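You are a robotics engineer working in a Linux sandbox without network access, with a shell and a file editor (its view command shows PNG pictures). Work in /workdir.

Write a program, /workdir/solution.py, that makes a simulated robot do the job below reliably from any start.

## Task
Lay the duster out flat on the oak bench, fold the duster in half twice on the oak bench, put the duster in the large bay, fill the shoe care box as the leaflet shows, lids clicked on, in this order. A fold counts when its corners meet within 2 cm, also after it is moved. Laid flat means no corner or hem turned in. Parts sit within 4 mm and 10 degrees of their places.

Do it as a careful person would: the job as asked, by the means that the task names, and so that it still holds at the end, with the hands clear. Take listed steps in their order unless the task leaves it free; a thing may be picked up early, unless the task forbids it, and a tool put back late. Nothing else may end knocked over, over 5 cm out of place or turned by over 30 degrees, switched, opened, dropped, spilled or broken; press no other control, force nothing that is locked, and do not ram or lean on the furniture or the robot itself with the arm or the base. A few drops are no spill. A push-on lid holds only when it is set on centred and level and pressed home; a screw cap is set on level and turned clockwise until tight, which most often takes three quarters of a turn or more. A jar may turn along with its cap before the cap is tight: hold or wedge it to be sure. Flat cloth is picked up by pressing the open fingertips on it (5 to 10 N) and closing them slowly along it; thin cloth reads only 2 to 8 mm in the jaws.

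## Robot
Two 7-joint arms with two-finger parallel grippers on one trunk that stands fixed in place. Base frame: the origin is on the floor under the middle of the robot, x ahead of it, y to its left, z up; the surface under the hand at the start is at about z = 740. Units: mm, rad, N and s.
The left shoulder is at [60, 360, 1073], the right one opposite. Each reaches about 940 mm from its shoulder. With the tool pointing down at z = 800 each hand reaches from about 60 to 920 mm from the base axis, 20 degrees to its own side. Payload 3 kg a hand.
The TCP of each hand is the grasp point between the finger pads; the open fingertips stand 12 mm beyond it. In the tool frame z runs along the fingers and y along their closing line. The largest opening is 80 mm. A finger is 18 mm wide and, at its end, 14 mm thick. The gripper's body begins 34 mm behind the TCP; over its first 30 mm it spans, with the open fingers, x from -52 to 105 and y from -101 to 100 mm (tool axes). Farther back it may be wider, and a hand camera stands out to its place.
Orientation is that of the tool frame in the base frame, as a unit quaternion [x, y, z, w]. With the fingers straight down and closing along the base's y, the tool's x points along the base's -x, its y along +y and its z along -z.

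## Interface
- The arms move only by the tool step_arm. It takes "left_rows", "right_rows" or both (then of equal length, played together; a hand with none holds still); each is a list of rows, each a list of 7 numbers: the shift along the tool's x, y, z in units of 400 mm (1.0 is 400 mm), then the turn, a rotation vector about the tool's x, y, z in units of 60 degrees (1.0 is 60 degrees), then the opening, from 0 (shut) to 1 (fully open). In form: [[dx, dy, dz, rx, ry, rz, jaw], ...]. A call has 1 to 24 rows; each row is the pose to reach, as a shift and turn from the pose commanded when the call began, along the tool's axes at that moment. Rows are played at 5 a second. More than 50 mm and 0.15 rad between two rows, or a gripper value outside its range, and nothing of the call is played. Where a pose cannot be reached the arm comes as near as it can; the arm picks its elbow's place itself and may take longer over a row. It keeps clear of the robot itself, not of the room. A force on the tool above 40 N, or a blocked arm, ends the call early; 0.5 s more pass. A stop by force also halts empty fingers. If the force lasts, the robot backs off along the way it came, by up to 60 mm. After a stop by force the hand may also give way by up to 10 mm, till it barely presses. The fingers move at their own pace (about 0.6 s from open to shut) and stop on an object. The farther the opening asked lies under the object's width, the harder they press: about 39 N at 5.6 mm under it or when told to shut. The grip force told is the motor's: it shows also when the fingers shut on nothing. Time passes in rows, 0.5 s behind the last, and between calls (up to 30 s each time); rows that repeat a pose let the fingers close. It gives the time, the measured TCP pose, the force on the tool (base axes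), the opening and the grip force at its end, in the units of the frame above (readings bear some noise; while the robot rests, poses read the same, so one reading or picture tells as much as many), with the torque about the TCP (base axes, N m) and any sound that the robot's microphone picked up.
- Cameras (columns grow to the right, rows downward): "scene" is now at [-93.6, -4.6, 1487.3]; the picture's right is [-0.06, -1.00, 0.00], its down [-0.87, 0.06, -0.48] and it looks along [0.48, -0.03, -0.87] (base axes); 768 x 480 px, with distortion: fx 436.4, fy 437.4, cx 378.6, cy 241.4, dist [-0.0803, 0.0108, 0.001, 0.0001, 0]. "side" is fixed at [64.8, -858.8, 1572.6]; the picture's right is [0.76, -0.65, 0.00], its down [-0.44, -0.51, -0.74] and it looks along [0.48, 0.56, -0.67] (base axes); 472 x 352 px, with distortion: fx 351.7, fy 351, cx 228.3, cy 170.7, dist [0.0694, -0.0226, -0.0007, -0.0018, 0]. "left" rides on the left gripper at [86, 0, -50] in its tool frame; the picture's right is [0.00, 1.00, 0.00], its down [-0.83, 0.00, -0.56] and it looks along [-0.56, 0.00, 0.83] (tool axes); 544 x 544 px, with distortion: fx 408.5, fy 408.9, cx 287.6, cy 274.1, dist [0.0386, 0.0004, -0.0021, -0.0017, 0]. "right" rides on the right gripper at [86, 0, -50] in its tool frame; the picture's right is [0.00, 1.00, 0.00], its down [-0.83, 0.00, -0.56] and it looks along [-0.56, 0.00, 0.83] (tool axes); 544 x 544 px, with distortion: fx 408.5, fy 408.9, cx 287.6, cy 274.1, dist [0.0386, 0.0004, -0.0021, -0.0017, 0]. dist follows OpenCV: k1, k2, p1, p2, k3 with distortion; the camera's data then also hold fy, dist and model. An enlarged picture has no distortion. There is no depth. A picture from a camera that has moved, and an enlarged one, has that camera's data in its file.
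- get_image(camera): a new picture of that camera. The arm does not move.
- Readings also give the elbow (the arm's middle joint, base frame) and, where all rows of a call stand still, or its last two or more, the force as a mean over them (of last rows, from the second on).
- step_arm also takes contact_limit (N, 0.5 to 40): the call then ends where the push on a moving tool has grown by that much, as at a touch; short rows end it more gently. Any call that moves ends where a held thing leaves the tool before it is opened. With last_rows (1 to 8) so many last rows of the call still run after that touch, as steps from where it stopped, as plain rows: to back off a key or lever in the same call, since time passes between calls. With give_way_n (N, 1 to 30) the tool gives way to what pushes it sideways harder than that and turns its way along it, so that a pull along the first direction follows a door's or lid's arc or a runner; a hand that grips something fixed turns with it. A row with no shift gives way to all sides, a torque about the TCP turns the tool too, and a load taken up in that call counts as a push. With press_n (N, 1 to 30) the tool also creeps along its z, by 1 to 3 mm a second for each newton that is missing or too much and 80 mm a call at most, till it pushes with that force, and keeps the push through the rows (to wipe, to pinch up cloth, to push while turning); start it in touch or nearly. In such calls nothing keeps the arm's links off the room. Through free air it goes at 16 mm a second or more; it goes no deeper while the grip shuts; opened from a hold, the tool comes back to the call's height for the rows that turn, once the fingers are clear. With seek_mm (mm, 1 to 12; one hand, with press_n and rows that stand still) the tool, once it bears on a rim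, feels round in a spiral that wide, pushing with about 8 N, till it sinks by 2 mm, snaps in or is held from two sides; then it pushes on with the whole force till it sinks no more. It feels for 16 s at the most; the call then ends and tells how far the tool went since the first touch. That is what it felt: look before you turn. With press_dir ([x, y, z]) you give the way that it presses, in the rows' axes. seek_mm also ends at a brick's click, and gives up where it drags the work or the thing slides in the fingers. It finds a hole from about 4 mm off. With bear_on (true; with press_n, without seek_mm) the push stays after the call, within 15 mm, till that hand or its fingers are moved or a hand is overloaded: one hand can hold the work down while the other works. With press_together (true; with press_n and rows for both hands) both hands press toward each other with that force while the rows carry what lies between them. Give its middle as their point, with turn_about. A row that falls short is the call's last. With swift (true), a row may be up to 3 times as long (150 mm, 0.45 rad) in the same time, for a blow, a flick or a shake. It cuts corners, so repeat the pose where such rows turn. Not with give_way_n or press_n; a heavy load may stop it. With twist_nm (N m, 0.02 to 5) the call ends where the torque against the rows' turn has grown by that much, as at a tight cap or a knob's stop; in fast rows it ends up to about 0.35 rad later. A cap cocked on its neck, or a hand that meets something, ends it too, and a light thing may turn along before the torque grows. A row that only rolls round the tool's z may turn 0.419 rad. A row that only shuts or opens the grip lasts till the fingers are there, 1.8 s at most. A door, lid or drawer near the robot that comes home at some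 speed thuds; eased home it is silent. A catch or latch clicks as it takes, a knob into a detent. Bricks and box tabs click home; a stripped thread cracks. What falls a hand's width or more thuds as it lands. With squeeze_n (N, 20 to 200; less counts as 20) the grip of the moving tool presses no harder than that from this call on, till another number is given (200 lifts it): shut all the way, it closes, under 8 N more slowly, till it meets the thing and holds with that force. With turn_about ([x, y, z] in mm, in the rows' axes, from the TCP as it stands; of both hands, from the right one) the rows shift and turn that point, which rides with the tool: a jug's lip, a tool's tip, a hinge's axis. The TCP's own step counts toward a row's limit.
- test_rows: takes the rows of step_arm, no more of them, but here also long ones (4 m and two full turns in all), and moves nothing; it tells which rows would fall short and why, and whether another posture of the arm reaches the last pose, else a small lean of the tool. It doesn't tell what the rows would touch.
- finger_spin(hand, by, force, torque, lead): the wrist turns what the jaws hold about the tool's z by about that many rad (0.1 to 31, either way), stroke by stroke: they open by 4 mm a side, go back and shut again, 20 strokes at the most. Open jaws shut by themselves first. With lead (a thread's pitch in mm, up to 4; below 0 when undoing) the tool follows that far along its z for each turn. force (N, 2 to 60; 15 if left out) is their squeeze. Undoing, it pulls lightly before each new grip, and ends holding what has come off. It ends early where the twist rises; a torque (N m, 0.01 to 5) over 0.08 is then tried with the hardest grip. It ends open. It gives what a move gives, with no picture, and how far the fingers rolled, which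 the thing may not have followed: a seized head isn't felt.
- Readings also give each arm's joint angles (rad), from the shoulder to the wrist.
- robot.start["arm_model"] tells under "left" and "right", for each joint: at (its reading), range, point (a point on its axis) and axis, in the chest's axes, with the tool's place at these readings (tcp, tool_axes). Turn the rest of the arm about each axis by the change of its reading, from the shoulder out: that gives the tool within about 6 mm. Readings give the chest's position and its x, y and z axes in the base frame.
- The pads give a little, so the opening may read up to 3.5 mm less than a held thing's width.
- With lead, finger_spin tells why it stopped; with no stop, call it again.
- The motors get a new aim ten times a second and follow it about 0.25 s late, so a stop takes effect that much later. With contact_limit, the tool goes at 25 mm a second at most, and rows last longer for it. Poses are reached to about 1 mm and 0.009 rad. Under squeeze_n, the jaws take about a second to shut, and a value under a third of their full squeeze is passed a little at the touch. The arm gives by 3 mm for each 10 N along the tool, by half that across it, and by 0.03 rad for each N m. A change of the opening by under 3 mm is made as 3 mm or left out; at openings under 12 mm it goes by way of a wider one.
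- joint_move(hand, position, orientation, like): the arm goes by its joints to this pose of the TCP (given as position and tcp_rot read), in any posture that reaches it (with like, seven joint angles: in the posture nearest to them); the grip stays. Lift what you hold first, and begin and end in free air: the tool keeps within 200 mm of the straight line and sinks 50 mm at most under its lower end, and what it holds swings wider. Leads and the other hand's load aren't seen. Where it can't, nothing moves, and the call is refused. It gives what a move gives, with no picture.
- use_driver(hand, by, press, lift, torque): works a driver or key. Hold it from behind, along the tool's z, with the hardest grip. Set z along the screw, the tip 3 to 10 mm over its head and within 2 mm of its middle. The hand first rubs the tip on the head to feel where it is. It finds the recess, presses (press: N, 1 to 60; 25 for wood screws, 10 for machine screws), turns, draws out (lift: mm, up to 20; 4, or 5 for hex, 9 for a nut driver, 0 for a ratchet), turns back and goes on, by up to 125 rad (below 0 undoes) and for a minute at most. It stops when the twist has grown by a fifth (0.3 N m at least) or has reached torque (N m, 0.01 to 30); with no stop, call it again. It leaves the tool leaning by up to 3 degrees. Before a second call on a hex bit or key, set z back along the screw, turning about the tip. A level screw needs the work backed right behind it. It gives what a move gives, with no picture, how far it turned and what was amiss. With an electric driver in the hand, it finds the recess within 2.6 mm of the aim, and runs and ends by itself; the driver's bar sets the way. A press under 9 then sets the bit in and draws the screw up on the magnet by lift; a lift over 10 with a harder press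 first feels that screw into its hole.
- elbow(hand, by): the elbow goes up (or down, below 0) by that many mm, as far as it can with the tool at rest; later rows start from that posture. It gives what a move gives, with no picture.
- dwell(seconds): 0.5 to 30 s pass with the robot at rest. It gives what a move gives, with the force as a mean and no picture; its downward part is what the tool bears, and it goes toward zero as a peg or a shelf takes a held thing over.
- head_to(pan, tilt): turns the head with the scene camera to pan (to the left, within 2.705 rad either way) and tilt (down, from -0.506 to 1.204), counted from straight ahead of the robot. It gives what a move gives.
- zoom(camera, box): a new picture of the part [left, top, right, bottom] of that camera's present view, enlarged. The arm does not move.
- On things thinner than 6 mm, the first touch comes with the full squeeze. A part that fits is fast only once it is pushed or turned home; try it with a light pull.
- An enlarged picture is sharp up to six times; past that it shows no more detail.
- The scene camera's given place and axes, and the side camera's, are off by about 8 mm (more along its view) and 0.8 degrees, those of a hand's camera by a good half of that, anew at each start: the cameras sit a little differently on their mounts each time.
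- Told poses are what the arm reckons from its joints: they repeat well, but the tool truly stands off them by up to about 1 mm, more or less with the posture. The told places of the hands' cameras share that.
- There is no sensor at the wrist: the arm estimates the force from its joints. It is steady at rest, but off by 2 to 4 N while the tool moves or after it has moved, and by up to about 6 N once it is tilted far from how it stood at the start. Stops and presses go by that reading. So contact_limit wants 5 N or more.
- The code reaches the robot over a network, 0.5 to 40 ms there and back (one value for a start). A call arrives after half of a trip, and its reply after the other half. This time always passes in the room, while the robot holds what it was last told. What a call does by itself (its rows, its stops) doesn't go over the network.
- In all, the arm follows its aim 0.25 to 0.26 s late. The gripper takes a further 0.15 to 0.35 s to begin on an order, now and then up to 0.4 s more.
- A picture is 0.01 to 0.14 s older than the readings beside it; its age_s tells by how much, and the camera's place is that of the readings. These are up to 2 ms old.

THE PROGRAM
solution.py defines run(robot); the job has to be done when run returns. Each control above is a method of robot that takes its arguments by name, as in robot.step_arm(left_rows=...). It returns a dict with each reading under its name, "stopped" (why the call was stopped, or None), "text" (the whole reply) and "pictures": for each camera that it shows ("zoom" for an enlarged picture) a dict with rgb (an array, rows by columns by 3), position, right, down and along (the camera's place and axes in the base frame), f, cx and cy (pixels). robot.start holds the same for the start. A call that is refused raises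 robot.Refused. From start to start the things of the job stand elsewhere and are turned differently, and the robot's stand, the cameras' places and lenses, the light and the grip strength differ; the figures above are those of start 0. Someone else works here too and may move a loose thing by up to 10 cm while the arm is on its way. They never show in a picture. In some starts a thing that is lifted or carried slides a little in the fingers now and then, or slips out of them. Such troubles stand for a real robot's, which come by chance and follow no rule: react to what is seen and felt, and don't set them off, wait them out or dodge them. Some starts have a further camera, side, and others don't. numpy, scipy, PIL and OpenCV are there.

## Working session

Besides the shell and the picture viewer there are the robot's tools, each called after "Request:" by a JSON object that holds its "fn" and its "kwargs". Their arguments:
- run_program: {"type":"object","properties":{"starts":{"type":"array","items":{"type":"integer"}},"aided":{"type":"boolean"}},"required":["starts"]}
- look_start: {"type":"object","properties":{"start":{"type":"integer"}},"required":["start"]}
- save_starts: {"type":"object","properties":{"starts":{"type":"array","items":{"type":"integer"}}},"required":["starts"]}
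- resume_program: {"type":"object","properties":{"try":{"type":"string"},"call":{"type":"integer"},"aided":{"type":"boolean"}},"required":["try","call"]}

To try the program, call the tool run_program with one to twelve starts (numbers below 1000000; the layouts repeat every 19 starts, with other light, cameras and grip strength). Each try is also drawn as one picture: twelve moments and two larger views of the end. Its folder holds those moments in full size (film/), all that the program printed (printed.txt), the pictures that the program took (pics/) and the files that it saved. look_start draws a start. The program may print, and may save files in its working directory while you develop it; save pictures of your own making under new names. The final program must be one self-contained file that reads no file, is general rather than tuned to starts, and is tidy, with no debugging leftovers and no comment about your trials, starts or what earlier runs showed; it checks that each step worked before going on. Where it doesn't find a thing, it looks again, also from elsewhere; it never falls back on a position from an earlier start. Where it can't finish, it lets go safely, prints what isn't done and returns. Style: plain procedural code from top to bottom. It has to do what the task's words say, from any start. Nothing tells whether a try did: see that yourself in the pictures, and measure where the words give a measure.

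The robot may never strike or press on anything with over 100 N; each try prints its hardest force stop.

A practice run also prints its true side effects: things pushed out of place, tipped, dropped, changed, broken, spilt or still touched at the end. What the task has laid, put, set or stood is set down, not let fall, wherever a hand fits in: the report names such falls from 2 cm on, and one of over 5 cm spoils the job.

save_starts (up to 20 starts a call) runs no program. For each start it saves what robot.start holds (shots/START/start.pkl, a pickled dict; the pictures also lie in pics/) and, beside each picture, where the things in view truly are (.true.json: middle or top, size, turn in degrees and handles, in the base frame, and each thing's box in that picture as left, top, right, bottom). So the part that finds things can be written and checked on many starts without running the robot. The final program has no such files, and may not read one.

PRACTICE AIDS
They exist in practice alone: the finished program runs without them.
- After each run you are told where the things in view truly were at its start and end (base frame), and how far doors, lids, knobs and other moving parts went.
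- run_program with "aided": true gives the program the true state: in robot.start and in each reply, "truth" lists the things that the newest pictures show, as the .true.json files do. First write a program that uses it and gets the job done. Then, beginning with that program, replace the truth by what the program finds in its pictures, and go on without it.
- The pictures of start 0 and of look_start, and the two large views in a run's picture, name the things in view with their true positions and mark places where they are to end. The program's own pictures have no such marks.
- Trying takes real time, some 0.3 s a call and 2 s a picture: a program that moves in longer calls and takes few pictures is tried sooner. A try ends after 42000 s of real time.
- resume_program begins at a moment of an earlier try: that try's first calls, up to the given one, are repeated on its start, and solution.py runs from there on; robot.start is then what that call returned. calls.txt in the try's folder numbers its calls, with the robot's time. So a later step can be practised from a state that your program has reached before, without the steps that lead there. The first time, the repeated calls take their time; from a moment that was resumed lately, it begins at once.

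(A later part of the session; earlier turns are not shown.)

```bash
cd /workdir && ls src dev && wc -l src/*.py && cat src/a_core.py
```

```text
dev:
base.py
build.sh
cl.py
cl2.py
d_outline_051.py.txt
d_work_049.py.txt
d_work_051.py.txt
e1.py
e10.py
e2.py
e3.py
e4.py
e5.py
e6.py
e7.py
e8.py
e9.py
hook.py
lg.sh
lib.py
mock.py
mont.py
off.py
pics.py
q.py
queue.json
replay.py
see.py
stages.py
stub.py
sum.py
x1.py
x10.py
x11.py
x12.py
x13.py
x14.py
x2.py
x3.py
x4.py
x5.py
x6.py
x7.py
x8.py
x9.py
xc.py
xs.py
xt.py
xu.py
y1.py
y2.py
y3.py

src:
a_core.py
b_see.py
c_find.py
d_outline.py
d_work.py
e_parts.py
  197 src/a_core.py
  143 src/b_see.py
  330 src/c_find.py
  165 src/d_outline.py
  328 src/d_work.py
  130 src/e_parts.py
 1293 total
"""Folds the duster, lays it in the shoe care box and fills the box as its leaflet shows.

Lengths are in mm in the robot's base frame, angles in degrees. A thing's pose is (x, y, z, yaw).
A hand's heading is the way it faces: its camera is behind, and its fingers close across that way.
"""
from types import SimpleNamespace

import cv2
import numpy as np
from scipy import ndimage
from scipy.optimize import least_squares
from scipy.spatial.transform import Rotation as Rot

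BENCH = 740.0
HANDS = ('left', 'right')
SIDE = {'left': 1, 'right': -1}
SHOULDER = {'left': np.array([60.0, 360.0, 1073.0]), 'right': np.array([60.0, -360.0, 1073.0])}
DOWN = Rot.from_quat([0, 1, 0, 0])
UP = np.array([0.0, 0.0, 1.0])
COLOURS = ('black', 'brown', 'cream')

now = SimpleNamespace()  # the robot, its last readings and what has been found so far


class Stuck(Exception):
    """A step that could not be done."""


# ---------------------------------------------------------------- geometry

def unit(degrees):
    return np.array([np.cos(np.radians(degrees)), np.sin(np.radians(degrees)), 0.0])


def bearing(v):
    return float(np.degrees(np.arctan2(v[1], v[0])))


def wrap(degrees, centre=0.0, span=360.0):
    return (degrees - centre + span / 2) % span - span / 2 + centre


def at(p, z):
    return np.array([p[0], p[1], z], float)


def apart(p, q):
    """Distance as seen from above."""
    return float(np.hypot(p[0] - q[0], p[1] - q[1]))


def facing(heading, pitch=0.0):
    """Tool pointing down; a positive pitch swings the fingers forward."""
    return Rot.from_euler('ZY', [heading, -pitch], degrees=True) * DOWN


def placed(points, poses, shift=1):
    """Points of a thing's own frame in the base frame, for one pose or many."""
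    poses = np.asarray(poses, float)[..., None, :]
    c, s = np.cos(np.radians(poses[..., 3])), np.sin(np.radians(poses[..., 3]))
    x, y, z = np.atleast_2d(np.asarray(points, float)).T
    return np.stack([c * x - s * y, s * x + c * y, z + 0 * c], -1) + shift * poses[..., :3]


def grid(pose, reach, steps):
    axes = [c + np.arange(-round(r / s), round(r / s) + 1) * s for c, r, s in zip(pose, reach, steps)]
    return np.stack(np.meshgrid(*axes, indexing='ij'), -1)


# ---------------------------------------------------------------- moving

def position(hand):
    return np.array(now.reading[hand + '_position'], float)


def rotation(hand):
    return Rot.from_quat(now.reading[hand + '_tcp_rot'])


def opening(hand):
    return now.reading[hand + '_opening']


def force(hand):
    return np.array(now.reading[hand + '_contact_force'], float)


def split(hand, turn):
    """A tool's rotation as its lean and its heading, the heading counted within the wrist's range."""
    turn = turn * DOWN.inv()
    x, y, z, w = turn.as_quat()
    heading = np.radians(wrap(np.degrees(2 * np.arctan2(z, w)), -50 * SIDE[hand]))
    return np.r_[(turn * Rot.from_rotvec(-heading * UP)).as_rotvec()[:2], heading]


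def joined(v):
    return Rot.from_rotvec([v[0], v[1], 0]) * Rot.from_rotvec(v[2] * UP) * DOWN


def play(paths, **options):
    """Plays each hand's list of (position, rotation, opening); tells whether all of it was played."""
    for i in range(0, len(next(iter(paths.values()))), 24):
        rows = {}
        for hand, path in paths.items():
            back = now.turn[hand].inv()
            rows[hand + '_rows'] = [
                [*(back.apply(p - position(hand)) / 400).tolist(),
                 *((back * turn).as_rotvec() / np.radians(60)).tolist(), float(np.clip(jaw / 80, 0, 1))]
                for p, turn, jaw in path[i:i + 24]]
        now.reading = now.robot.step_arm(**rows, **options)
        whole = not now.reading['stopped'] and 'out of reach' not in now.reading['text']
        for hand, path in paths.items():
            p, turn, now.jaw[hand] = path[i:i + 24][-1]
            astray = (rotation(hand).inv() * turn).magnitude() > (0.06 if 'press_n' in options else 0.02)
            now.turn[hand] = turn if whole and not astray else rotation(hand)
            if (astray or np.linalg.norm(position(hand) - p) > 6) and not options: note('  miss', hand, position(hand) - p, (rotation(hand).inv() * turn).magnitude())
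        if not whole:
            return False
    return True


def go(ways, step=45.0, **options):
    """Takes hands together through waypoints (position, rotation, opening); None keeps what was before."""
    paths = {hand: [] for hand in ways}
    last = {hand: (position(hand), now.turn[hand], now.jaw[hand]) for hand in ways}
    for stage in zip(*ways.values()):
        goal = {hand: tuple(old if new is None else new for old, new in zip(last[hand], point))
                for hand, point in zip(ways, stage)}
        begin, end = ({hand: np.r_[pose[hand][0], split(hand, pose[hand][1])] for hand in ways} for pose in (last, goal))
        rows = 1 + int(max(max(np.linalg.norm(d[:3]) / step, np.linalg.norm(d[3:]) / 0.14)
                           for d in (end[hand] - begin[hand] for hand in ways)))
        for hand in ways:
            paths[hand] += [(v[:3], joined(v[3:]), goal[hand][2]) for v in np.linspace(begin[hand], end[hand], rows + 1)[1:]]
        last = goal
    return play(paths, **options)


def together(*stages):
    """Stages, each with a waypoint for every hand, as the hands' ways."""
    return {hand: [stage[hand] for stage in stages] for hand in stages[0]}


def move(hand, p=None, turn=None, jaw=None, **options):
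    return go({hand: [(p, turn, jaw)]}, **options)


def stay(hands, rows, jaw=None, **options):
    """Keeps hands where they are for some rows."""
    return play({hand: [(position(hand), now.turn[hand], now.jaw[hand] if jaw is None else jaw)] * rows
                 for hand in hands}, **options)


def rise(hands, by, jaw=None):
    return go({hand: [(position(hand) + by * UP, None, jaw)] for hand in hands})


def untwist(hand, p=None, turn=None):
    """Takes an arm to a pose, or leaves its hand where it is, in the posture with the elbow on top."""
    p, turn = position(hand) if p is None else p, now.turn[hand] if turn is None else turn
    like = [0, 0, 0, 2.2, 0, 1, float(split(hand, turn)[2])]
    try:
        now.reading = now.robot.joint_move(hand=hand, position=np.asarray(p, float).tolist(),
                                           orientation=turn.as_quat().tolist(), like=like)
    except now.robot.Refused as refusal:
        note('refused', refusal)
        return False
    now.turn[hand] = turn if (rotation(hand).inv() * turn).magnitude() < 0.02 else rotation(hand)
    note('untwisted', hand, now.reading[hand + '_joint angles'])
    return True


def travel(ways, step=45.0):
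    """A move through free air that has to arrive; an arm that falls short goes on alone."""
    if go(ways, step):
        return
    if now.reading['stopped'] and max(np.linalg.norm(force(hand)) for hand in ways) > 15:
        raise Stuck('a hand ran into something')
    for hand, way in ways.items():
        p, turn, jaw = (next((point[i] for point in way[::-1] if point[i] is not None), None) for i in range(3))
        if not move(hand, p, turn, jaw) and not (untwist(hand) and move(hand, p, turn, jaw)):
            raise Stuck('the %s hand does not get where it should' % hand)


def leaned(hand, p, turn):
    """The rotation, tipped as far as the arm needs it to reach a place far from its shoulder."""
    way = at(np.subtract(p, SHOULDER[hand]), 0)
    out = np.arcsin(np.clip((np.linalg.norm(way) - 784) / 200, 0, 0.5))
    return Rot.from_rotvec(np.cross(way, UP) / np.linalg.norm(way) * out) * turn


def park(*hands):
    """Lifts hands and draws them aside, out of the head camera's view of the bench."""
    travel({hand: [(at(position(hand), max(position(hand)[2], BENCH + 150)), None, None),
                   ([520, 380 * SIDE[hand], BENCH + 340], facing(0), None)] for hand in hands})
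    for hand in hands:
        if abs(now.reading[hand + '_joint angles'][2]) > 0.6:
            untwist(hand)
```

```bash
cd /workdir && cat src/b_see.py src/c_find.py
```

```text
# ---------------------------------------------------------------- pictures and edge models

def aligned(pic, mount):
    """A picture with its camera's place corrected by a shift and a turn along the camera's own axes."""
    axes = np.array([pic['right'], pic['down'], pic['along']], float).T
    return dict(pic, at=pic['position'] + axes @ mount[:3], axes=axes @ Rot.from_rotvec(mount[3:]).as_matrix())


def picture(camera):
    return aligned(now.robot.get_image(camera=camera)['pictures'][camera], now.mount[camera])


def close_up(centre, radius):
    """The head camera's enlarged view of a round patch of the bench."""
    height, width = now.view['rgb'].shape[:2]
    uv = project(now.view, np.vstack([ring(radius, BENCH + z, *centre[:2])[:, :3] for z in (0, 60)]))
    size = np.array([width, height])
    half = size * min(0.5, (np.ptp(uv, axis=0) / size).max() / 2)
    middle = np.clip((uv.min(0) + uv.max(0)) / 2, half, size - half)
    reply = now.robot.zoom(camera='scene', box=np.r_[middle - half, middle + half].tolist())
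    return aligned(reply['pictures']['zoom'], now.mount['scene'])


def views(centre, radius):
    """Pictures of a patch of the bench: from the head, again with the free hands aside, then from one of them."""
    yield close_up(centre, radius)
    free = [hand for hand in HANDS if now.jaw[hand] > 0]
    park(*free)
    yield close_up(centre, 1.4 * radius)
    hand = min(free, key=lambda hand: apart(SHOULDER[hand], centre))
    travel({hand: [(at(centre, BENCH + 330), facing(0, -25), None)]})
    yield picture(hand)


def project(pic, points):
    c = (np.asarray(points) - pic['at']) @ pic['axes']
    depth = np.maximum(c[..., 2], 1.0)
    x, y = np.clip(c[..., 0] / depth, -1.5, 1.5), np.clip(c[..., 1] / depth, -1.5, 1.5)
    if 'dist' in pic:
        k1, k2, p1, p2, k3 = pic['dist']
        r2 = x * x + y * y
        k = 1 + r2 * (k1 + r2 * (k2 + r2 * k3))
        x, y = x * k + 2 * p1 * x * y + p2 * (r2 + 2 * x * x), y * k + p1 * (r2 + 2 * y * y) + 2 * p2 * x * y
    return np.stack([pic['f'] * x + pic['cx'], pic.get('fy', pic['f']) * y + pic['cy']], -1)


def sample(image, uv):
    uv = np.asarray(uv, np.float32)
    flat = uv.reshape(-1, 2)
    values = cv2.remap(image, np.pad(flat, ((0, -len(flat) % 1024), (0, 0))).reshape(-1, 1024, 2), None,
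                       cv2.INTER_LINEAR)
    return values.reshape(-1, *image.shape[2:])[:len(flat)].reshape(uv.shape[:-1] + image.shape[2:])


def tones(rgb):
    """Brightness, redness and yellowness on a log scale."""
    red, green, blue = np.moveaxis(np.log(rgb.astype(np.float32) + 8), -1, 0)
    return np.stack([green, red - green, green - blue], -1)


def tones_at(pic, points):
    """The tones at points in the room, counted from those of the oak in the same picture."""
    if 'oak' not in pic:
        t = tones(pic['rgb'][::3, ::3]).reshape(-1, 3)
        oak = ((t > [4.2, 0.02, 0.08]) & (t < [5.5, 0.36, 0.42])).all(1)
        pic['oak'] = np.median(t[oak] if oak.any() else t, axis=0)
    return tones(sample(pic['rgb'], project(pic, points))) - pic['oak']


def plane(x0, x1, y0, y1, z, step):
    """Points of a level plane, in rows of equal x."""
    return np.stack(np.meshgrid(np.arange(x0, x1, step), np.arange(y0, y1, step), [z], indexing='ij'), -1)[:, :, 0]


def in_view(pic, points, margin=0):
    uv = project(pic, points)
    return ((uv >= margin) & (uv < np.array(pic['rgb'].shape[1::-1]) - 1 - margin)).all(-1)


def pixels_per_mm(pic, p):
    return pic['f'] / np.linalg.norm(np.asarray(p)[:3] - pic['at'])


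def edge_field(pic, blur):
    """Squared colour gradients of a picture: their mean over all directions, and how they vary with it."""
    blur = round(blur, 1)
    if blur not in pic:
        image = cv2.GaussianBlur(np.log(pic['rgb'].astype(np.float32) + 25), (0, 0), blur)
        gx, gy = (cv2.Sobel(image, -1, i, 1 - i, ksize=1) * blur for i in (1, 0))
        pic[blur] = np.dstack([v.mean(2) / 2 for v in (gx * gx + gy * gy, gx * gx - gy * gy, 2 * gx * gy)])
    return pic[blur]


def ring(radius, z, x=0.0, y=0.0, n=32):
    """A model's round edge: rows of a point and the edge's direction there."""
    a = np.arange(n) * 2 * np.pi / n
    return np.stack([x + radius * np.cos(a), y + radius * np.sin(a), z + 0 * a, -np.sin(a), np.cos(a), 0 * a], 1)


def stroke(p, q, n):
    """A model's straight edge."""
    p, way = np.array(p, float), np.subtract(q, p)
    return np.array([[*(p + way * (i + 0.5) / n), *(way / np.linalg.norm(way))] for i in range(n)])


def frame(x0, x1, y0, y1, z, n):
    corners = [(x0, y0, z), (x1, y0, z), (x1, y1, z), (x0, y1, z)]
    return np.vstack([stroke(corners[i - 1], corners[i], n) for i in range(4)])


def edge_strength(pic, model, poses, blur):
    """The picture's gradient across and along the model's edges, at each point and for each pose."""
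    points = placed(model[:, :3], poses)
    uv = project(pic, points)
    tu, tv = np.moveaxis(project(pic, points + placed(model[:, 3:], poses, 0)) - uv, -1, 0)
    mean, straight, slanted = np.moveaxis(sample(edge_field(pic, blur), uv), -1, 0)
    along = (straight * (tu * tu - tv * tv) + 2 * slanted * tu * tv) / (tu * tu + tv * tv + 1e-9)
    return np.sqrt(np.maximum(mean - along, 0)), np.sqrt(np.maximum(mean + along, 0))


def agreement(pic, model, poses, blur):
    """For each pose, about the share of the model's edges that the picture shows."""
    flat = np.reshape(poses, (-1, 4))
    scores = []
    for some in np.array_split(flat, len(flat) * len(model) // 100000 + 1):
        across, along = edge_strength(pic, model, some, blur)
        scores.append(((across - along) / (across + along + 0.03)).mean(-1))
    return np.concatenate(scores).reshape(np.shape(poses)[:-1])


def fit(pic, model, pose, reach):
    """The model's best pose within reach of a guess, and its agreement."""
    k = pixels_per_mm(pic, pose)
    steps = np.array([1, 1, 1.5, 57 / np.hypot(model[:, 0], model[:, 1]).max()]) * max(1.0, 1 / k)
    poses = grid(pose, reach, steps).reshape(-1, 4)
    pose = poses[agreement(pic, model, poses, max(1.0, 0.6 * k)).argmax()]
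    for _ in range(4):
        poses = grid(pose, steps * np.sign(reach), steps / 2).reshape(-1, 4)
        pose = poses[np.sqrt(edge_strength(pic, model, poses, max(1.0, 0.3 * k))[0]).mean(-1).argmax()]
        steps = steps / 2
    return pose, float(agreement(pic, model, pose, max(1.0, 0.4 * k)))


# ---------------------------------------------------------------- the things

# The box in its own frame: x runs from the large bay to the trough, z counts from the bench.
WELLS = np.array([[72, y, 16] for y in (66, 0, -66)], float)
HOLES = np.array([[134, y, 36] for y in (83, -83)], float)
TROUGH = np.array([134, 0, 8], float)
BAY = np.array([-62, 0, 8], float)
BOX_FLOOR, TRAY_FLOOR = 8, 5
BOX_RIM = frame(-160, 160, -105, 105, 36, 40)
WELL = ring(26.6, 0)
HOLE = np.vstack([ring(16.8, 0), ring(7.4, 0)])

# A part's pose is that of the middle of its top. 'width' lies between the fingers, and their tips reach 'depth'
# down from the top. 'carried' and 'seated' are the top's height over the bench on its way and in the box.
PARTS = {
    'tin': SimpleNamespace(height=21, width=51, depth=10, carried=67, seated=29,
                           edges=np.vstack([ring(23.3, 0), ring(25.1, 0)])),
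    'lid': SimpleNamespace(height=10, width=55, depth=8, carried=64, seated=31.5,
                           edges=np.vstack([ring(18.3, 0), ring(21, 0), ring(27.3, 0)])),
    'brush': SimpleNamespace(height=37, width=38, depth=13, carried=83, seated=45, edges=np.vstack(
        [stroke((-53, y, -3), (53, y, -3), 20) for y in (-18.5, 18.5)]
        + [stroke((x, -13, -3), (x, 13, -3), 12) for x in (-59, 59)])),
    'dauber': SimpleNamespace(height=90, width=26, depth=22, carried=136, seated=98, edges=np.vstack(
        [ring(13.2, 0)] + [stroke((0, y, -2), (0, y, -10), 4) for y in (-13.3, 13.3)]
        + [stroke((0, y, -21), (0, y, -28), 4) for y in (-13.1, 13.1)]
        + [stroke((0, y, -44), (0, y, -60), 8) for y in (-6.8, 6.8)])),
}


def from_box(points):
    """Points in the box's own frame."""
    return placed(np.reshape(points, (-1, 3)) - now.box[:3], [0, 0, 0, -now.box[3]]).reshape(np.shape(points))


def home(name):
    """The pose in the box that a part of a kind and a colour is to have."""
    kind, colour = name
    place = TROUGH if kind == 'brush' else (now.holes if kind == 'dauber' else now.wells)[colour]
    return np.r_[placed(at(place, PARTS[kind].seated), now.box)[0], now.box[3] + 90]


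def box_marks():
    """The round edges that the box shows as it is filled by now, each with its place in the box."""
    wells = {tuple(p[:2]): (WELL, p) for p in WELLS}
    for kind, colour in now.stowed:
        if kind in ('tin', 'lid'):
            p = now.wells[colour]
            wells[tuple(p[:2])] = (PARTS[kind].edges, at(p, PARTS[kind].seated))
    return list(wells.values()) + [(HOLE, p) for p in HOLES]


def box_edges():
    return np.vstack([model + [*p, 0, 0, 0] for model, p in box_marks()])


def floor_at(p):
    """How high above the bench a part at this place stands."""
    if (np.abs(from_box(p[:3]))[:2] < [160, 105]).all():
        return WELLS[0, 2]
    return TRAY_FLOOR * (cv2.pointPolygonTest(now.tray[:, :2].astype(np.float32), (float(p[0]), float(p[1])), False) > 0)


def at_height(pic, pose, z):
    """The pose at another height that looks the same from the camera."""
    return np.r_[pose[:3] + (pose[:3] - pic['at']) * (z - pose[2]) / (pose[2] - pic['at'][2]), pose[3]]


def brush_likeness(pic, poses):
    """How much the picture shows a wooden back over black bristles at each pose."""
    back = tones_at(pic, placed(plane(-48, 49, -8, 9, 0, 16).reshape(-1, 3), poses))
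    sides = frame(-50, 50, -13, 13, -29, 5)
    points = placed(sides[:, :3], poses)
    shown = np.maximum((placed(np.cross(sides[:, 3:], UP), poses, 0) * (pic['at'] - points)).sum(-1), 0) ** 2
    black = (shown * (tones_at(pic, points)[..., 0] < -1.2)).sum(-1) / (shown.sum(-1) + 1e-6)
    return black * ((back[..., 0] > -0.9) & (back[..., 1] > -0.08)).mean(-1)


def spot(pic, kind, centre, reach, floor):
    """Likely poses of a kind of part that stands on a floor near a place, best first, with their agreement."""
    part, k = PARTS[kind], pixels_per_mm(pic, centre)
    step = 3.0 if kind == 'brush' else 2.0
    poses = grid([*centre[:2], BENCH + floor + part.height, 0], [reach, reach, 0, 90 * (kind == 'brush')],
                 [step, step, 1, 6])[:, :, 0]
    if kind == 'dauber':
        poses[..., 3] = np.degrees(np.arctan2(poses[..., 1] - pic['at'][1], poses[..., 0] - pic['at'][0]))
    scores = agreement(pic, part.edges[::2], poses, max(1.0, 0.45 * step * k))
    if kind == 'brush':
        likely = scores >= np.partition(scores.ravel(), -20000)[-20000]
        scores[likely] *= brush_likeness(pic, poses[likely])
        scores[~likely] = 0
    best = np.argwhere(scores == ndimage.maximum_filter(scores, (5, 5, 5)))
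    fits = [fit(pic, part.edges, poses[tuple(i)], (2, 2, 0, 4 * (kind == 'brush')))
            for i in sorted(best, key=lambda i: -scores[tuple(i)])[:12] if scores[tuple(i)] >= 0.6 * scores.max()]
    found = []
    for pose, score in sorted(fits, key=lambda f: -f[1]):
        if kind == 'tin' and fit(pic, PARTS['lid'].edges, at_height(pic, pose, pose[2] - 11), (6, 6, 0, 0))[1] > score:
            continue
        if all(apart(pose, other) > 0.8 * part.width for other, _ in found):
            found.append((pose, score))
    return found


def spot_box(pic, centre, reach):
    """The box's pose, from its three wells and two holes, and its agreement."""
    blur = max(1.0, pixels_per_mm(pic, centre))
    places = grid([*centre[:2], BENCH, 0], [reach, reach, 0, 0], [2, 2, 1, 1])[:, :, 0, 0]
    maps = [(agreement(pic, model[::len(model) // 32], places + [0, 0, p[2], 0], blur).astype(np.float32), p)
            for model, p in box_marks()]
    best = (-np.inf, None)
    for yaw in range(-180, 180, 2):
        total = 0
        for scores, p in maps:
            dx, dy, _ = placed(p - WELLS[1], [0, 0, 0, yaw])[0] / 2
            total = total + cv2.warpAffine(scores, np.float32([[1, 0, -dy], [0, 1, -dx]]), scores.shape[::-1])
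        if total.max() > best[0]:
            best = (total.max(), np.r_[places.reshape(-1, 4)[total.argmax(), :3] - WELLS[1, 0] * unit(yaw), yaw])
    return fit(pic, box_edges(), best[1], (5, 5, 0, 2))


def find_box():
    """Notes anew where the box stands, unless that is where it stood."""
    for pic in views(now.box, 260):
        box, score = fit(pic, box_edges(), now.box, (4, 4, 0, 2))
        if score < 0.5:
            note_keep('b', pic)
            box, score = max((box, score), spot_box(pic, now.box, 220), key=lambda found: found[1])
        if score < 0.55 or apart(box, now.box) > 2: note('box?', box - now.box, score)
        if score > 0.35:
            now.box = box if apart(box, now.box) > 3 or abs(box[3] - now.box[3]) > 1.5 else now.box
            return
    raise Stuck('the box is not in sight')


def shade(pic, pose, radius):
    """The tones of a round patch of a thing's top."""
    return np.median(tones_at(pic, placed(np.vstack([ring(radius, 0), ring(radius / 2, 0)])[:, :3], pose)), axis=0)


def colour_names(shades):
    """Names for two or three things of one kind, of which one is black, one cream and the third brown."""
    order = list(range(len(shades)))
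    names = {order.pop(int(np.argmax([s[1] for s in shades]))): 'brown'} if len(shades) == 3 else {}
    names.update(zip(sorted(order, key=lambda i: shades[i][0]), ('black', 'cream')))
    return [names[i] for i in range(len(shades))]


def colour_of(pic, kind, pose):
    bright, red, yellow = shade(pic, pose, 0.3 * PARTS[kind].width)
    return 'brown' if kind == 'brush' or red + 0.5 * yellow > -0.13 else 'cream' if bright > 0.22 else 'black'


def largest_patch(mask):
    labels, count = ndimage.label(mask)
    return labels == 1 + np.bincount(labels.ravel(), minlength=count + 2)[1:].argmax()


def find_tray():
    """Points along the rim of the green tray."""
    points = plane(300, 950, -50, 750, BENCH + 10, 2)
    bright, red, yellow = np.moveaxis(ndimage.median_filter(tones_at(now.view, points), (3, 3, 1)), -1, 0)
    green = largest_patch(ndimage.binary_opening((red < -0.15) & (yellow - red > 0.08) & (bright > -1.2)))
    if green.sum() < 4000:
        raise Stuck('the tray is not in sight')
    (x, y), (a, b), yaw = cv2.minAreaRect(points[green][:, :2].astype(np.float32))
    return placed(frame(2 - a / 2, a / 2 - 2, 2 - b / 2, b / 2 - 2, 12, 50)[:, :3], [x, y, BENCH, yaw])


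def find_edge():
    """How far ahead the bench begins: where the oak ends on the way from the tray to the robot."""
    points = plane(120, now.tray[:, 0].mean(), -220, 160, BENCH, 2)
    bright, red, yellow = np.moveaxis(tones_at(now.view, points), -1, 0)
    oak = ((bright > -0.45) & (red > -0.1) & (yellow > -0.2)).mean(1)
    rise = np.convolve(oak, np.r_[np.ones(5), -np.ones(5)] / 5, 'valid')
    edges = np.flatnonzero((rise > 0.5) & (rise == ndimage.maximum_filter1d(rise, 11)))
    if not len(edges):
        raise Stuck("the bench's edge is not in sight")
    return points[edges[-1] + 5, 0, 0]


def find_leaflet():
    """The front of the white leaflet's foot, half way along it."""
    points = plane(now.edge + 280, now.edge + 700, -560, 460, BENCH, 2)
    bright, red, yellow = np.moveaxis(ndimage.median_filter(tones_at(now.view, points), (3, 3, 1)), -1, 0)
    white = (bright > -0.7) & (red + yellow < -0.2) & (yellow - red < 0.04)
    white = largest_patch(ndimage.binary_opening(ndimage.binary_closing(white, iterations=2), iterations=3))
    columns = np.flatnonzero(white.sum(0) > 10)
    if len(columns) < 100:
        raise Stuck('the leaflet is not in sight')
    foot = points[white.argmax(0)[columns], columns]
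    return np.array([np.percentile(foot[:, 0], 10) - 2, foot[:, 1].mean(), BENCH])


def solve_mount(pics, marks, seen, loose):
    """The camera's mount, and the marks' places (trusted to 'loose' mm), that best explain where they were seen."""
    def misses(x):
        moved = marks + x[6:].reshape(-1, 3)
        cameras = [aligned(pic, x[:6]) for pic in pics]
        errors = [(project(cameras[i], moved[j]) - uv) / pixels_per_mm(cameras[i], moved[j]) for i, j, uv in seen]
        return np.r_[np.ravel(errors) / 0.2, x[:3] / 8, x[3:6] / 0.015, (moved - marks).ravel() / np.tile([loose, loose, 0.3], len(marks))]

    scale = np.r_[1, 1, 1, 0.003, 0.003, 0.003, np.ones(marks.size)]
    result = least_squares(misses, np.zeros(6 + marks.size), loss='soft_l1', x_scale=scale)
    note('mount', result.x[:3], np.degrees(result.x[3:6]) * 10, len(seen), 'err', 20 * np.abs(result.fun[:2 * len(seen)]).mean())
    return result.x[:6], marks + result.x[6:].reshape(-1, 3)


def sightings(pics, marks, models, reach):
    """(picture, mark, pixel) for each round mark that a picture shows near where it is expected."""
    seen = []
    for i, pic in enumerate(pics):
        for j, (mark, model) in enumerate(zip(marks, models)):
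            if in_view(pic, model[:, :3] + mark).mean() > 0.8:
                pose, score = fit(pic, model, np.r_[mark, 0], (reach, reach, 0, 0))
                if score > 0.5:
                    seen.append((i, j, project(pic, pose[:3])))
    return seen


def calibrate(hand, pics, marks, models):
    """Sets a hand camera's mount from its views of round marks, and gives the marks' true places."""
    shifts = grid([0, 0, 0, 0], [50, 50, 0, 0], [2, 2, 1, 1]).reshape(-1, 4)
    whole = np.vstack([model[::2] + [*mark, 0, 0, 0] for mark, model in zip(marks, models)])
    marks = marks + shifts[agreement(pics[0], whole, shifts, 2.0).argmax(), :3]
    for reach in (16, 2):
        seen = sightings([aligned(pic, now.mount[hand]) for pic in pics], marks, models, reach)
        if len({i for i, _, _ in seen}) < 3 or len(seen) < 10:
            raise Stuck('the %s camera does not show enough to be calibrated' % hand)
        now.mount[hand], marks = solve_mount(pics, marks, seen, 10)
    return marks


def find_parts(pic, kind, count, centre):
    found = spot(pic, kind, centre, 190, TRAY_FLOOR)
    note('spot', kind, [int(100 * s) for _, s in found[:count + 1]])
    if len(found) < count or found[count - 1][1] < 0.35:
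        raise Stuck('not every %s is in sight' % kind)
    return [pose for pose, _ in found[:count]]


def look_at_bench():
    """Notes anew where the tray, the leaflet and the box stand."""
    now.view = picture('scene')
    now.tray, now.leaflet = find_tray(), find_leaflet()
    find_box()


def find_part(name):
    """Looks all round the place where a part was last."""
    kind, last = name[0], now.parts[name]
    for pic in views(last, 210):
        found = [(pose, score) for pose, score in spot(pic, kind, last, 150, floor_at(last))
                 if score > 0.47 and colour_of(pic, kind, pose) == name[1]]
        note('search', name, last, found)
        note_keep('p', pic)
        if found:
            pose = found[0][0]
            now.parts[name] = at_height(pic, pose, BENCH + floor_at(pose) + PARTS[kind].height)
            return
    raise Stuck('the %s %s is not in sight' % name[::-1])


def look_around():
    """Notes anew where everything stands that someone may have moved."""
    park(*HANDS)
    look_at_bench()
    pic = close_up(now.tray.mean(0), 200)
    for name, pose in now.parts.items():
        pose, score = fit(pic, PARTS[name[0]].edges, pose, (2, 2, 0, 0))
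        if score < 0.47 or colour_of(pic, name[0], pose) != name[1]:
            note('doubt', name, score, shade(pic, pose, 10))
            find_part(name)


def survey(pan, tilt):
    """Calibrates the three cameras on the tins, the lids and the box, and notes where everything stands."""
    park(*HANDS)
    now.reading = now.robot.head_to(pan=pan, tilt=tilt)
    now.view = picture('scene')
    centre = find_tray().mean(0)
    views = [close_up(centre, 200), close_up([600, -370], 300)]
    rounds = find_parts(views[0], 'tin', 3, centre) + find_parts(views[0], 'lid', 3, centre)
    box, score = spot_box(views[1], [650, -370, BENCH], 260)
    note('box', box, score)
    if score < 0.35:
        raise Stuck('the box is not in sight')
    marks = {'left': np.array(rounds)[:, :3], 'right': placed(np.vstack([WELLS, HOLES]), box)}
    models = {'left': [PARTS['tin'].edges] * 3 + [PARTS['lid'].edges] * 3, 'right': [WELL] * 3 + [HOLE] * 2}
    rough = np.vstack([marks[hand] for hand in HANDS])

    # Turning each hand about its own upright axis, at two heights, shows where that axis lies in its pictures.
    pics = {hand: [] for hand in HANDS}
    for height, heading in ((270, 0), (270, -75), (145, -75), (145, 0), (145, 75), (270, 75)):
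        over = {'left': marks['left'].mean(0), 'right': marks['right'][1]}
        travel({hand: [(at(over[hand], BENCH + height), facing(heading), 80)] for hand in HANDS})
        for hand in HANDS:
            pics[hand].append(picture(hand))
    for hand in HANDS:
        marks[hand] = calibrate(hand, pics[hand], marks[hand], models[hand])
    park(*HANDS)
    seen = [(int(j >= 6), j, project(views[int(j >= 6)], mark)) for j, mark in enumerate(rough)]
    seen[6:] = [(1, 6 + j, uv) for _, j, uv in sightings(views[1:], rough[6:], models['right'], 2)]
    now.mount['scene'], _ = solve_mount(views, np.vstack([marks[hand] for hand in HANDS]), seen, 0.7)

    now.view = picture('scene')
    now.tray = find_tray()
    now.edge = find_edge()
    now.leaflet = find_leaflet()
    now.duster = np.array([now.edge + 200, now.leaflet[1], BENCH])
    shades = {hand: [] for hand in HANDS}
    for hand in HANDS:
        for j, mark in enumerate(marks[hand]):
            looks = [aligned(pic, now.mount[hand]) for pic in pics[hand][:2] + pics[hand][-1:]]
            shades[hand].append(min((shade(pic, np.r_[mark, 0], 14) for pic in looks if in_view(pic, mark, 30)),
                                    key=lambda s: s[0]))
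    yaw = bearing(marks['right'][3] - marks['right'][4]) - 90
    now.box = np.r_[at(marks['right'].mean(0) - placed(np.vstack([WELLS, HOLES]), [0, 0, 0, yaw]).mean(0), BENCH), yaw]
    now.wells = dict(zip(colour_names(shades['right'][:3]), WELLS))
    now.holes = dict(zip(colour_names(shades['right'][3:]), HOLES))
    now.parts = {}
    for kind, some in (('tin', slice(0, 3)), ('lid', slice(3, 6))):
        for colour, mark in zip(colour_names(shades['left'][some]), marks['left'][some]):
            now.parts[kind, colour] = np.r_[mark, 0]
    view = close_up(now.tray.mean(0), 200)
    now.parts['brush', 'brown'] = find_parts(view, 'brush', 1, now.tray.mean(0))[0]
    daubers = find_parts(view, 'dauber', 2, now.tray.mean(0))
    for colour, pose in zip(colour_names([shade(view, pose, 9) for pose in daubers]), daubers):
        now.parts['dauber', colour] = pose
    note('found', now.box, list(now.wells), list(now.holes), {k: v.round(1).tolist() for k, v in now.parts.items()})
```

```bash
cd /workdir && cat src/d_outline.py
```

```text
# ---------------------------------------------------------------- seeing the duster

DUSTER = 294.0  # the length of its hems


def orange(pic, points):
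    """Above zero where a point has the duster's colour: pinker than oak in its sheen, deeper in its folds."""
    bright, red, yellow = np.moveaxis(tones_at(pic, points), -1, 0)
    sheen = red - 0.2 * yellow + 0.25 * bright - 0.045
    deep = (red + 0.4 * yellow + 0.38 * np.maximum(bright, -1.0) - 0.25) / 3
    overexposed = np.where(bright + red + pic['oak'][:2].sum() > 5.53, (yellow - 0.1) / 2, -1)
    return np.where(in_view(pic, points), np.clip(np.max([sheen, deep, overexposed], axis=0), -0.06, 0.3), -0.06)


def behind_box(pic, points):
    rim_high = points + (pic['at'] - points) * (BENCH + 36 - points[..., 2:]) / (pic['at'][2] - points[..., 2:])
    return np.any([(np.abs(from_box(p))[..., :2] < [163, 108]).all(-1) for p in (points, rim_high)], axis=0)


def cloth_mask(pic, points, strict):
    """Where the duster shows. Strictly, a sharp edge has to part it from wood that is tinted by its light."""
    score = orange(pic, points)
    mask = ndimage.gaussian_filter(np.minimum(score, 0.06), 0.8) > 0
    if not strict or mask.sum() < 2500:
        return mask
    score = ndimage.gaussian_filter(score, 1.0)
    sure = ndimage.binary_erosion(score > 0.35 * np.percentile(score[mask], 70), iterations=2)
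    seeds = np.where(sure, 2, ndimage.binary_erosion(score < -0.01, border_value=1)).astype(np.int32)
    colours = cv2.GaussianBlur(tones_at(pic, points), (0, 0), 0.7) * [50, 260, 120] + [128, 60, 80]
    return cv2.watershed(np.clip(colours, 0, 255).astype(np.uint8), seeds) == 2


def outline(pic, centre, reach, z=2.0, strict=False, beside_box=True):
    """The duster's outline as it shows on a level plane: a point for each mm, anticlockwise; else None."""
    points = plane(centre[0] - reach, centre[0] + reach, centre[1] - reach, centre[1] + reach, BENCH + z, 1)
    disc = cv2.getStructuringElement(cv2.MORPH_ELLIPSE, (7, 7))
    mask = cloth_mask(pic, points, strict)
    mask[[0, -1]] = mask[:, [0, -1]] = False
    if beside_box:
        mask &= ~behind_box(pic, points)
    mask = ndimage.binary_fill_holes(cv2.morphologyEx(mask.astype(np.uint8), cv2.MORPH_CLOSE, disc)).astype(np.uint8)
    core = largest_patch(cv2.morphologyEx(mask, cv2.MORPH_OPEN, disc, iterations=3)).astype(np.uint8)
    if core.sum() < 2500:
        return None
    mask &= cv2.dilate(core, disc, iterations=5)
    rim = max(cv2.findContours(mask, cv2.RETR_EXTERNAL, cv2.CHAIN_APPROX_NONE)[0], key=len)[:, 0]
    rim = ndimage.gaussian_filter1d(points[rim[:, 1], rim[:, 0]], 1.0, axis=0, mode='wrap')
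    along = np.r_[0, np.cumsum(np.linalg.norm(np.diff(rim, axis=0), axis=1))]
    return np.stack([np.interp(np.arange(along[-1]), along, v) for v in rim.T], 1)


def line_through(points):
    """A point and the direction of the straight line that most of the points follow, in their order."""
    dx, dy, x, y = cv2.fitLine(points[:, :2].astype(np.float32), cv2.DIST_L1, 0, 0.01, 0.001)[:, 0]
    way = np.array([dx, dy, 0.0])
    return np.array([x, y, points[0, 2]], float), way * np.sign(way @ (points[-1] - points[0]))


def crossing(a, b):
    (p, u), (q, v) = a, b
    return p + u * np.cross(q - p, v)[2] / np.cross(u, v)[2]


def hem(rim, p, way, begin, end, within=20):
    """The line that an outline follows near a stretch of the line from p along a bearing; else None."""
    along, across = (rim - p) @ unit(way), (rim - p) @ unit(way + 90)
    aligned_with = np.abs((np.roll(rim, -3, 0) - np.roll(rim, 3, 0)) @ unit(way)) > 4.5
    near = np.flatnonzero((along > begin) & (along < end) & (np.abs(across) < within) & aligned_with)
    return line_through(rim[near[np.argsort(along[near])]]) if len(near) > 0.45 * (end - begin) else None


def corner_seen(hand, p, ways, begin=10, end=70):
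    """Where two hems cross in a hand's picture that should leave p along these bearings; else None."""
    pic = picture(hand)
    note_keep(hand[0], pic)
    rim = outline(pic, p, 130, strict=True)
    if rim is None:
        return None
    rim = rim[in_view(pic, rim, 6)]
    close = rim[np.linalg.norm((rim - p)[:, :2], axis=1) < 60]
    if not len(close):
        return None
    p = close[(close @ (unit(ways[0]) + unit(ways[1]))).argmin()]
    lines = [hem(rim, p, way, begin, end, 24) for way in ways]
    if any(line is None for line in lines):
        return None
    p = crossing(*((line[0], unit(way)) for line, way in zip(lines, ways)))
    note_corner(hand, p)
    return p if in_view(pic, p, 14) else None


def tips(rim):
    """An outline's points that may be corners, with the bearings of their hems and how far from square they are."""
    ahead, behind = np.roll(rim, -14, 0) - rim, rim - np.roll(rim, 14, 0)
    bend = np.degrees(np.arctan2(np.cross(behind, ahead)[:, 2], (behind * ahead).sum(1)))
    found = []
    for i in np.flatnonzero((bend > 50) & (bend == ndimage.maximum_filter1d(bend, 25, mode='wrap'))):
        sides = [np.take(rim, i + way * np.arange(4, 26), 0, mode='wrap') for way in (1, -1)]
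        lines = [line_through(side) for side in sides]
        angle = wrap(bearing(lines[1][1]) - bearing(lines[0][1]), 180)
        if 35 < angle < 135 and apart(crossing(*lines), rim[i]) < 7:
            crooked = sum(np.abs(np.cross(side - p, way)[:, 2]).mean() for side, (p, way) in zip(sides, lines))
            found.append(SimpleNamespace(
                at=crossing(*lines), hems=[bearing(way) for _, way in lines], inward=bearing(lines[0][1]) + angle / 2,
                flaw=abs(angle - 90) / 15 + 2 * crooked + apart(crossing(*lines), rim[i]) / 2))
    return found


def sheet(rim, yaw=0.0):
    """An outline as four straight sides, anticlockwise from the near right corner for one who faces along yaw.

    Gives the corners, the sides' lengths and how far the outline strays from them; None if it has no such sides.
    """
    middle, size, turn = cv2.minAreaRect(rim[:, :2].astype(np.float32))
    yaw = wrap(turn, yaw, 90)
    size = np.array(size[::-1] if round((yaw - turn) / 90) % 2 else size)
    rough = placed(np.c_[size / 2 * [[-1, -1], [1, -1], [1, 1], [-1, 1]], np.zeros(4)], [*middle, rim[0, 2], yaw])
    lines = [hem(rim, rough[i], yaw + 90 * i, 0.12 * size[i % 2], 0.88 * size[i % 2]) for i in range(4)]
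    if any(line is None for line in lines):
        return None
    corners = np.array([crossing(lines[i - 1], lines[i]) for i in range(4)])
    inside = np.min([np.cross(way, rim - p)[:, 2] for p, way in lines], axis=0)
    return SimpleNamespace(
        corners=corners, middle=corners.mean(0), stray=float(np.abs(inside).max()),
        sides=np.array([apart(corners[i], corners[i - 3]) for i in range(4)]),
        yaw=yaw + np.mean([wrap(bearing(way) - yaw - 90 * i) for i, (_, way) in enumerate(lines)]))


def look_at_duster(z=2.0):
    """A picture and the duster's outline in it, looked for where it was last and then all round."""
    for pic, reach in zip(views(now.duster, 240), (240, 330, 330)):
        rim = outline(pic, now.duster, reach, z)
        note_keep('s', pic)
        if rim is not None and np.abs(rim - now.duster)[:, :2].max() < reach - 4:
            now.duster = (rim.min(0) + rim.max(0)) / 2
            return pic, rim
    raise Stuck('the duster is not in sight')


def folded_as(length, width, z, yaw=0.0):
    """The duster's four sides if it lies on the bench as a rectangle of about this size and height; else None."""
    look_at_bench()
    pic, rim = look_at_duster(z)
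    for rim in (rim, outline(pic, now.duster, 240, z, strict=True)):
        shape = None if rim is None else sheet(rim, yaw)
        note_sheet(shape)
        if shape and np.abs(shape.sides - [length, width] * 2).max() < 3 + 4 * z and shape.stray < 5 + 2.5 * z:
            return shape
    return None


def duster_in_bay():
    """Whether the duster shows as a small square within the bay's walls."""
    bay = placed(BAY, now.box)[0]
    for pic in views(bay, 240):
        rim = outline(pic, bay, 220, 16, strict=True, beside_box=False)
        note_keep('s', pic)
        if rim is not None:
            rim = from_box(rim) - BAY
            note('bay', _cloth(), rim.min(0)[:2], rim.max(0)[:2])
            if (np.abs(rim[:, :2]) < [102, 108]).all() and np.ptp(rim[:, :2], axis=0).min() > 115:
                return True
    return False
```

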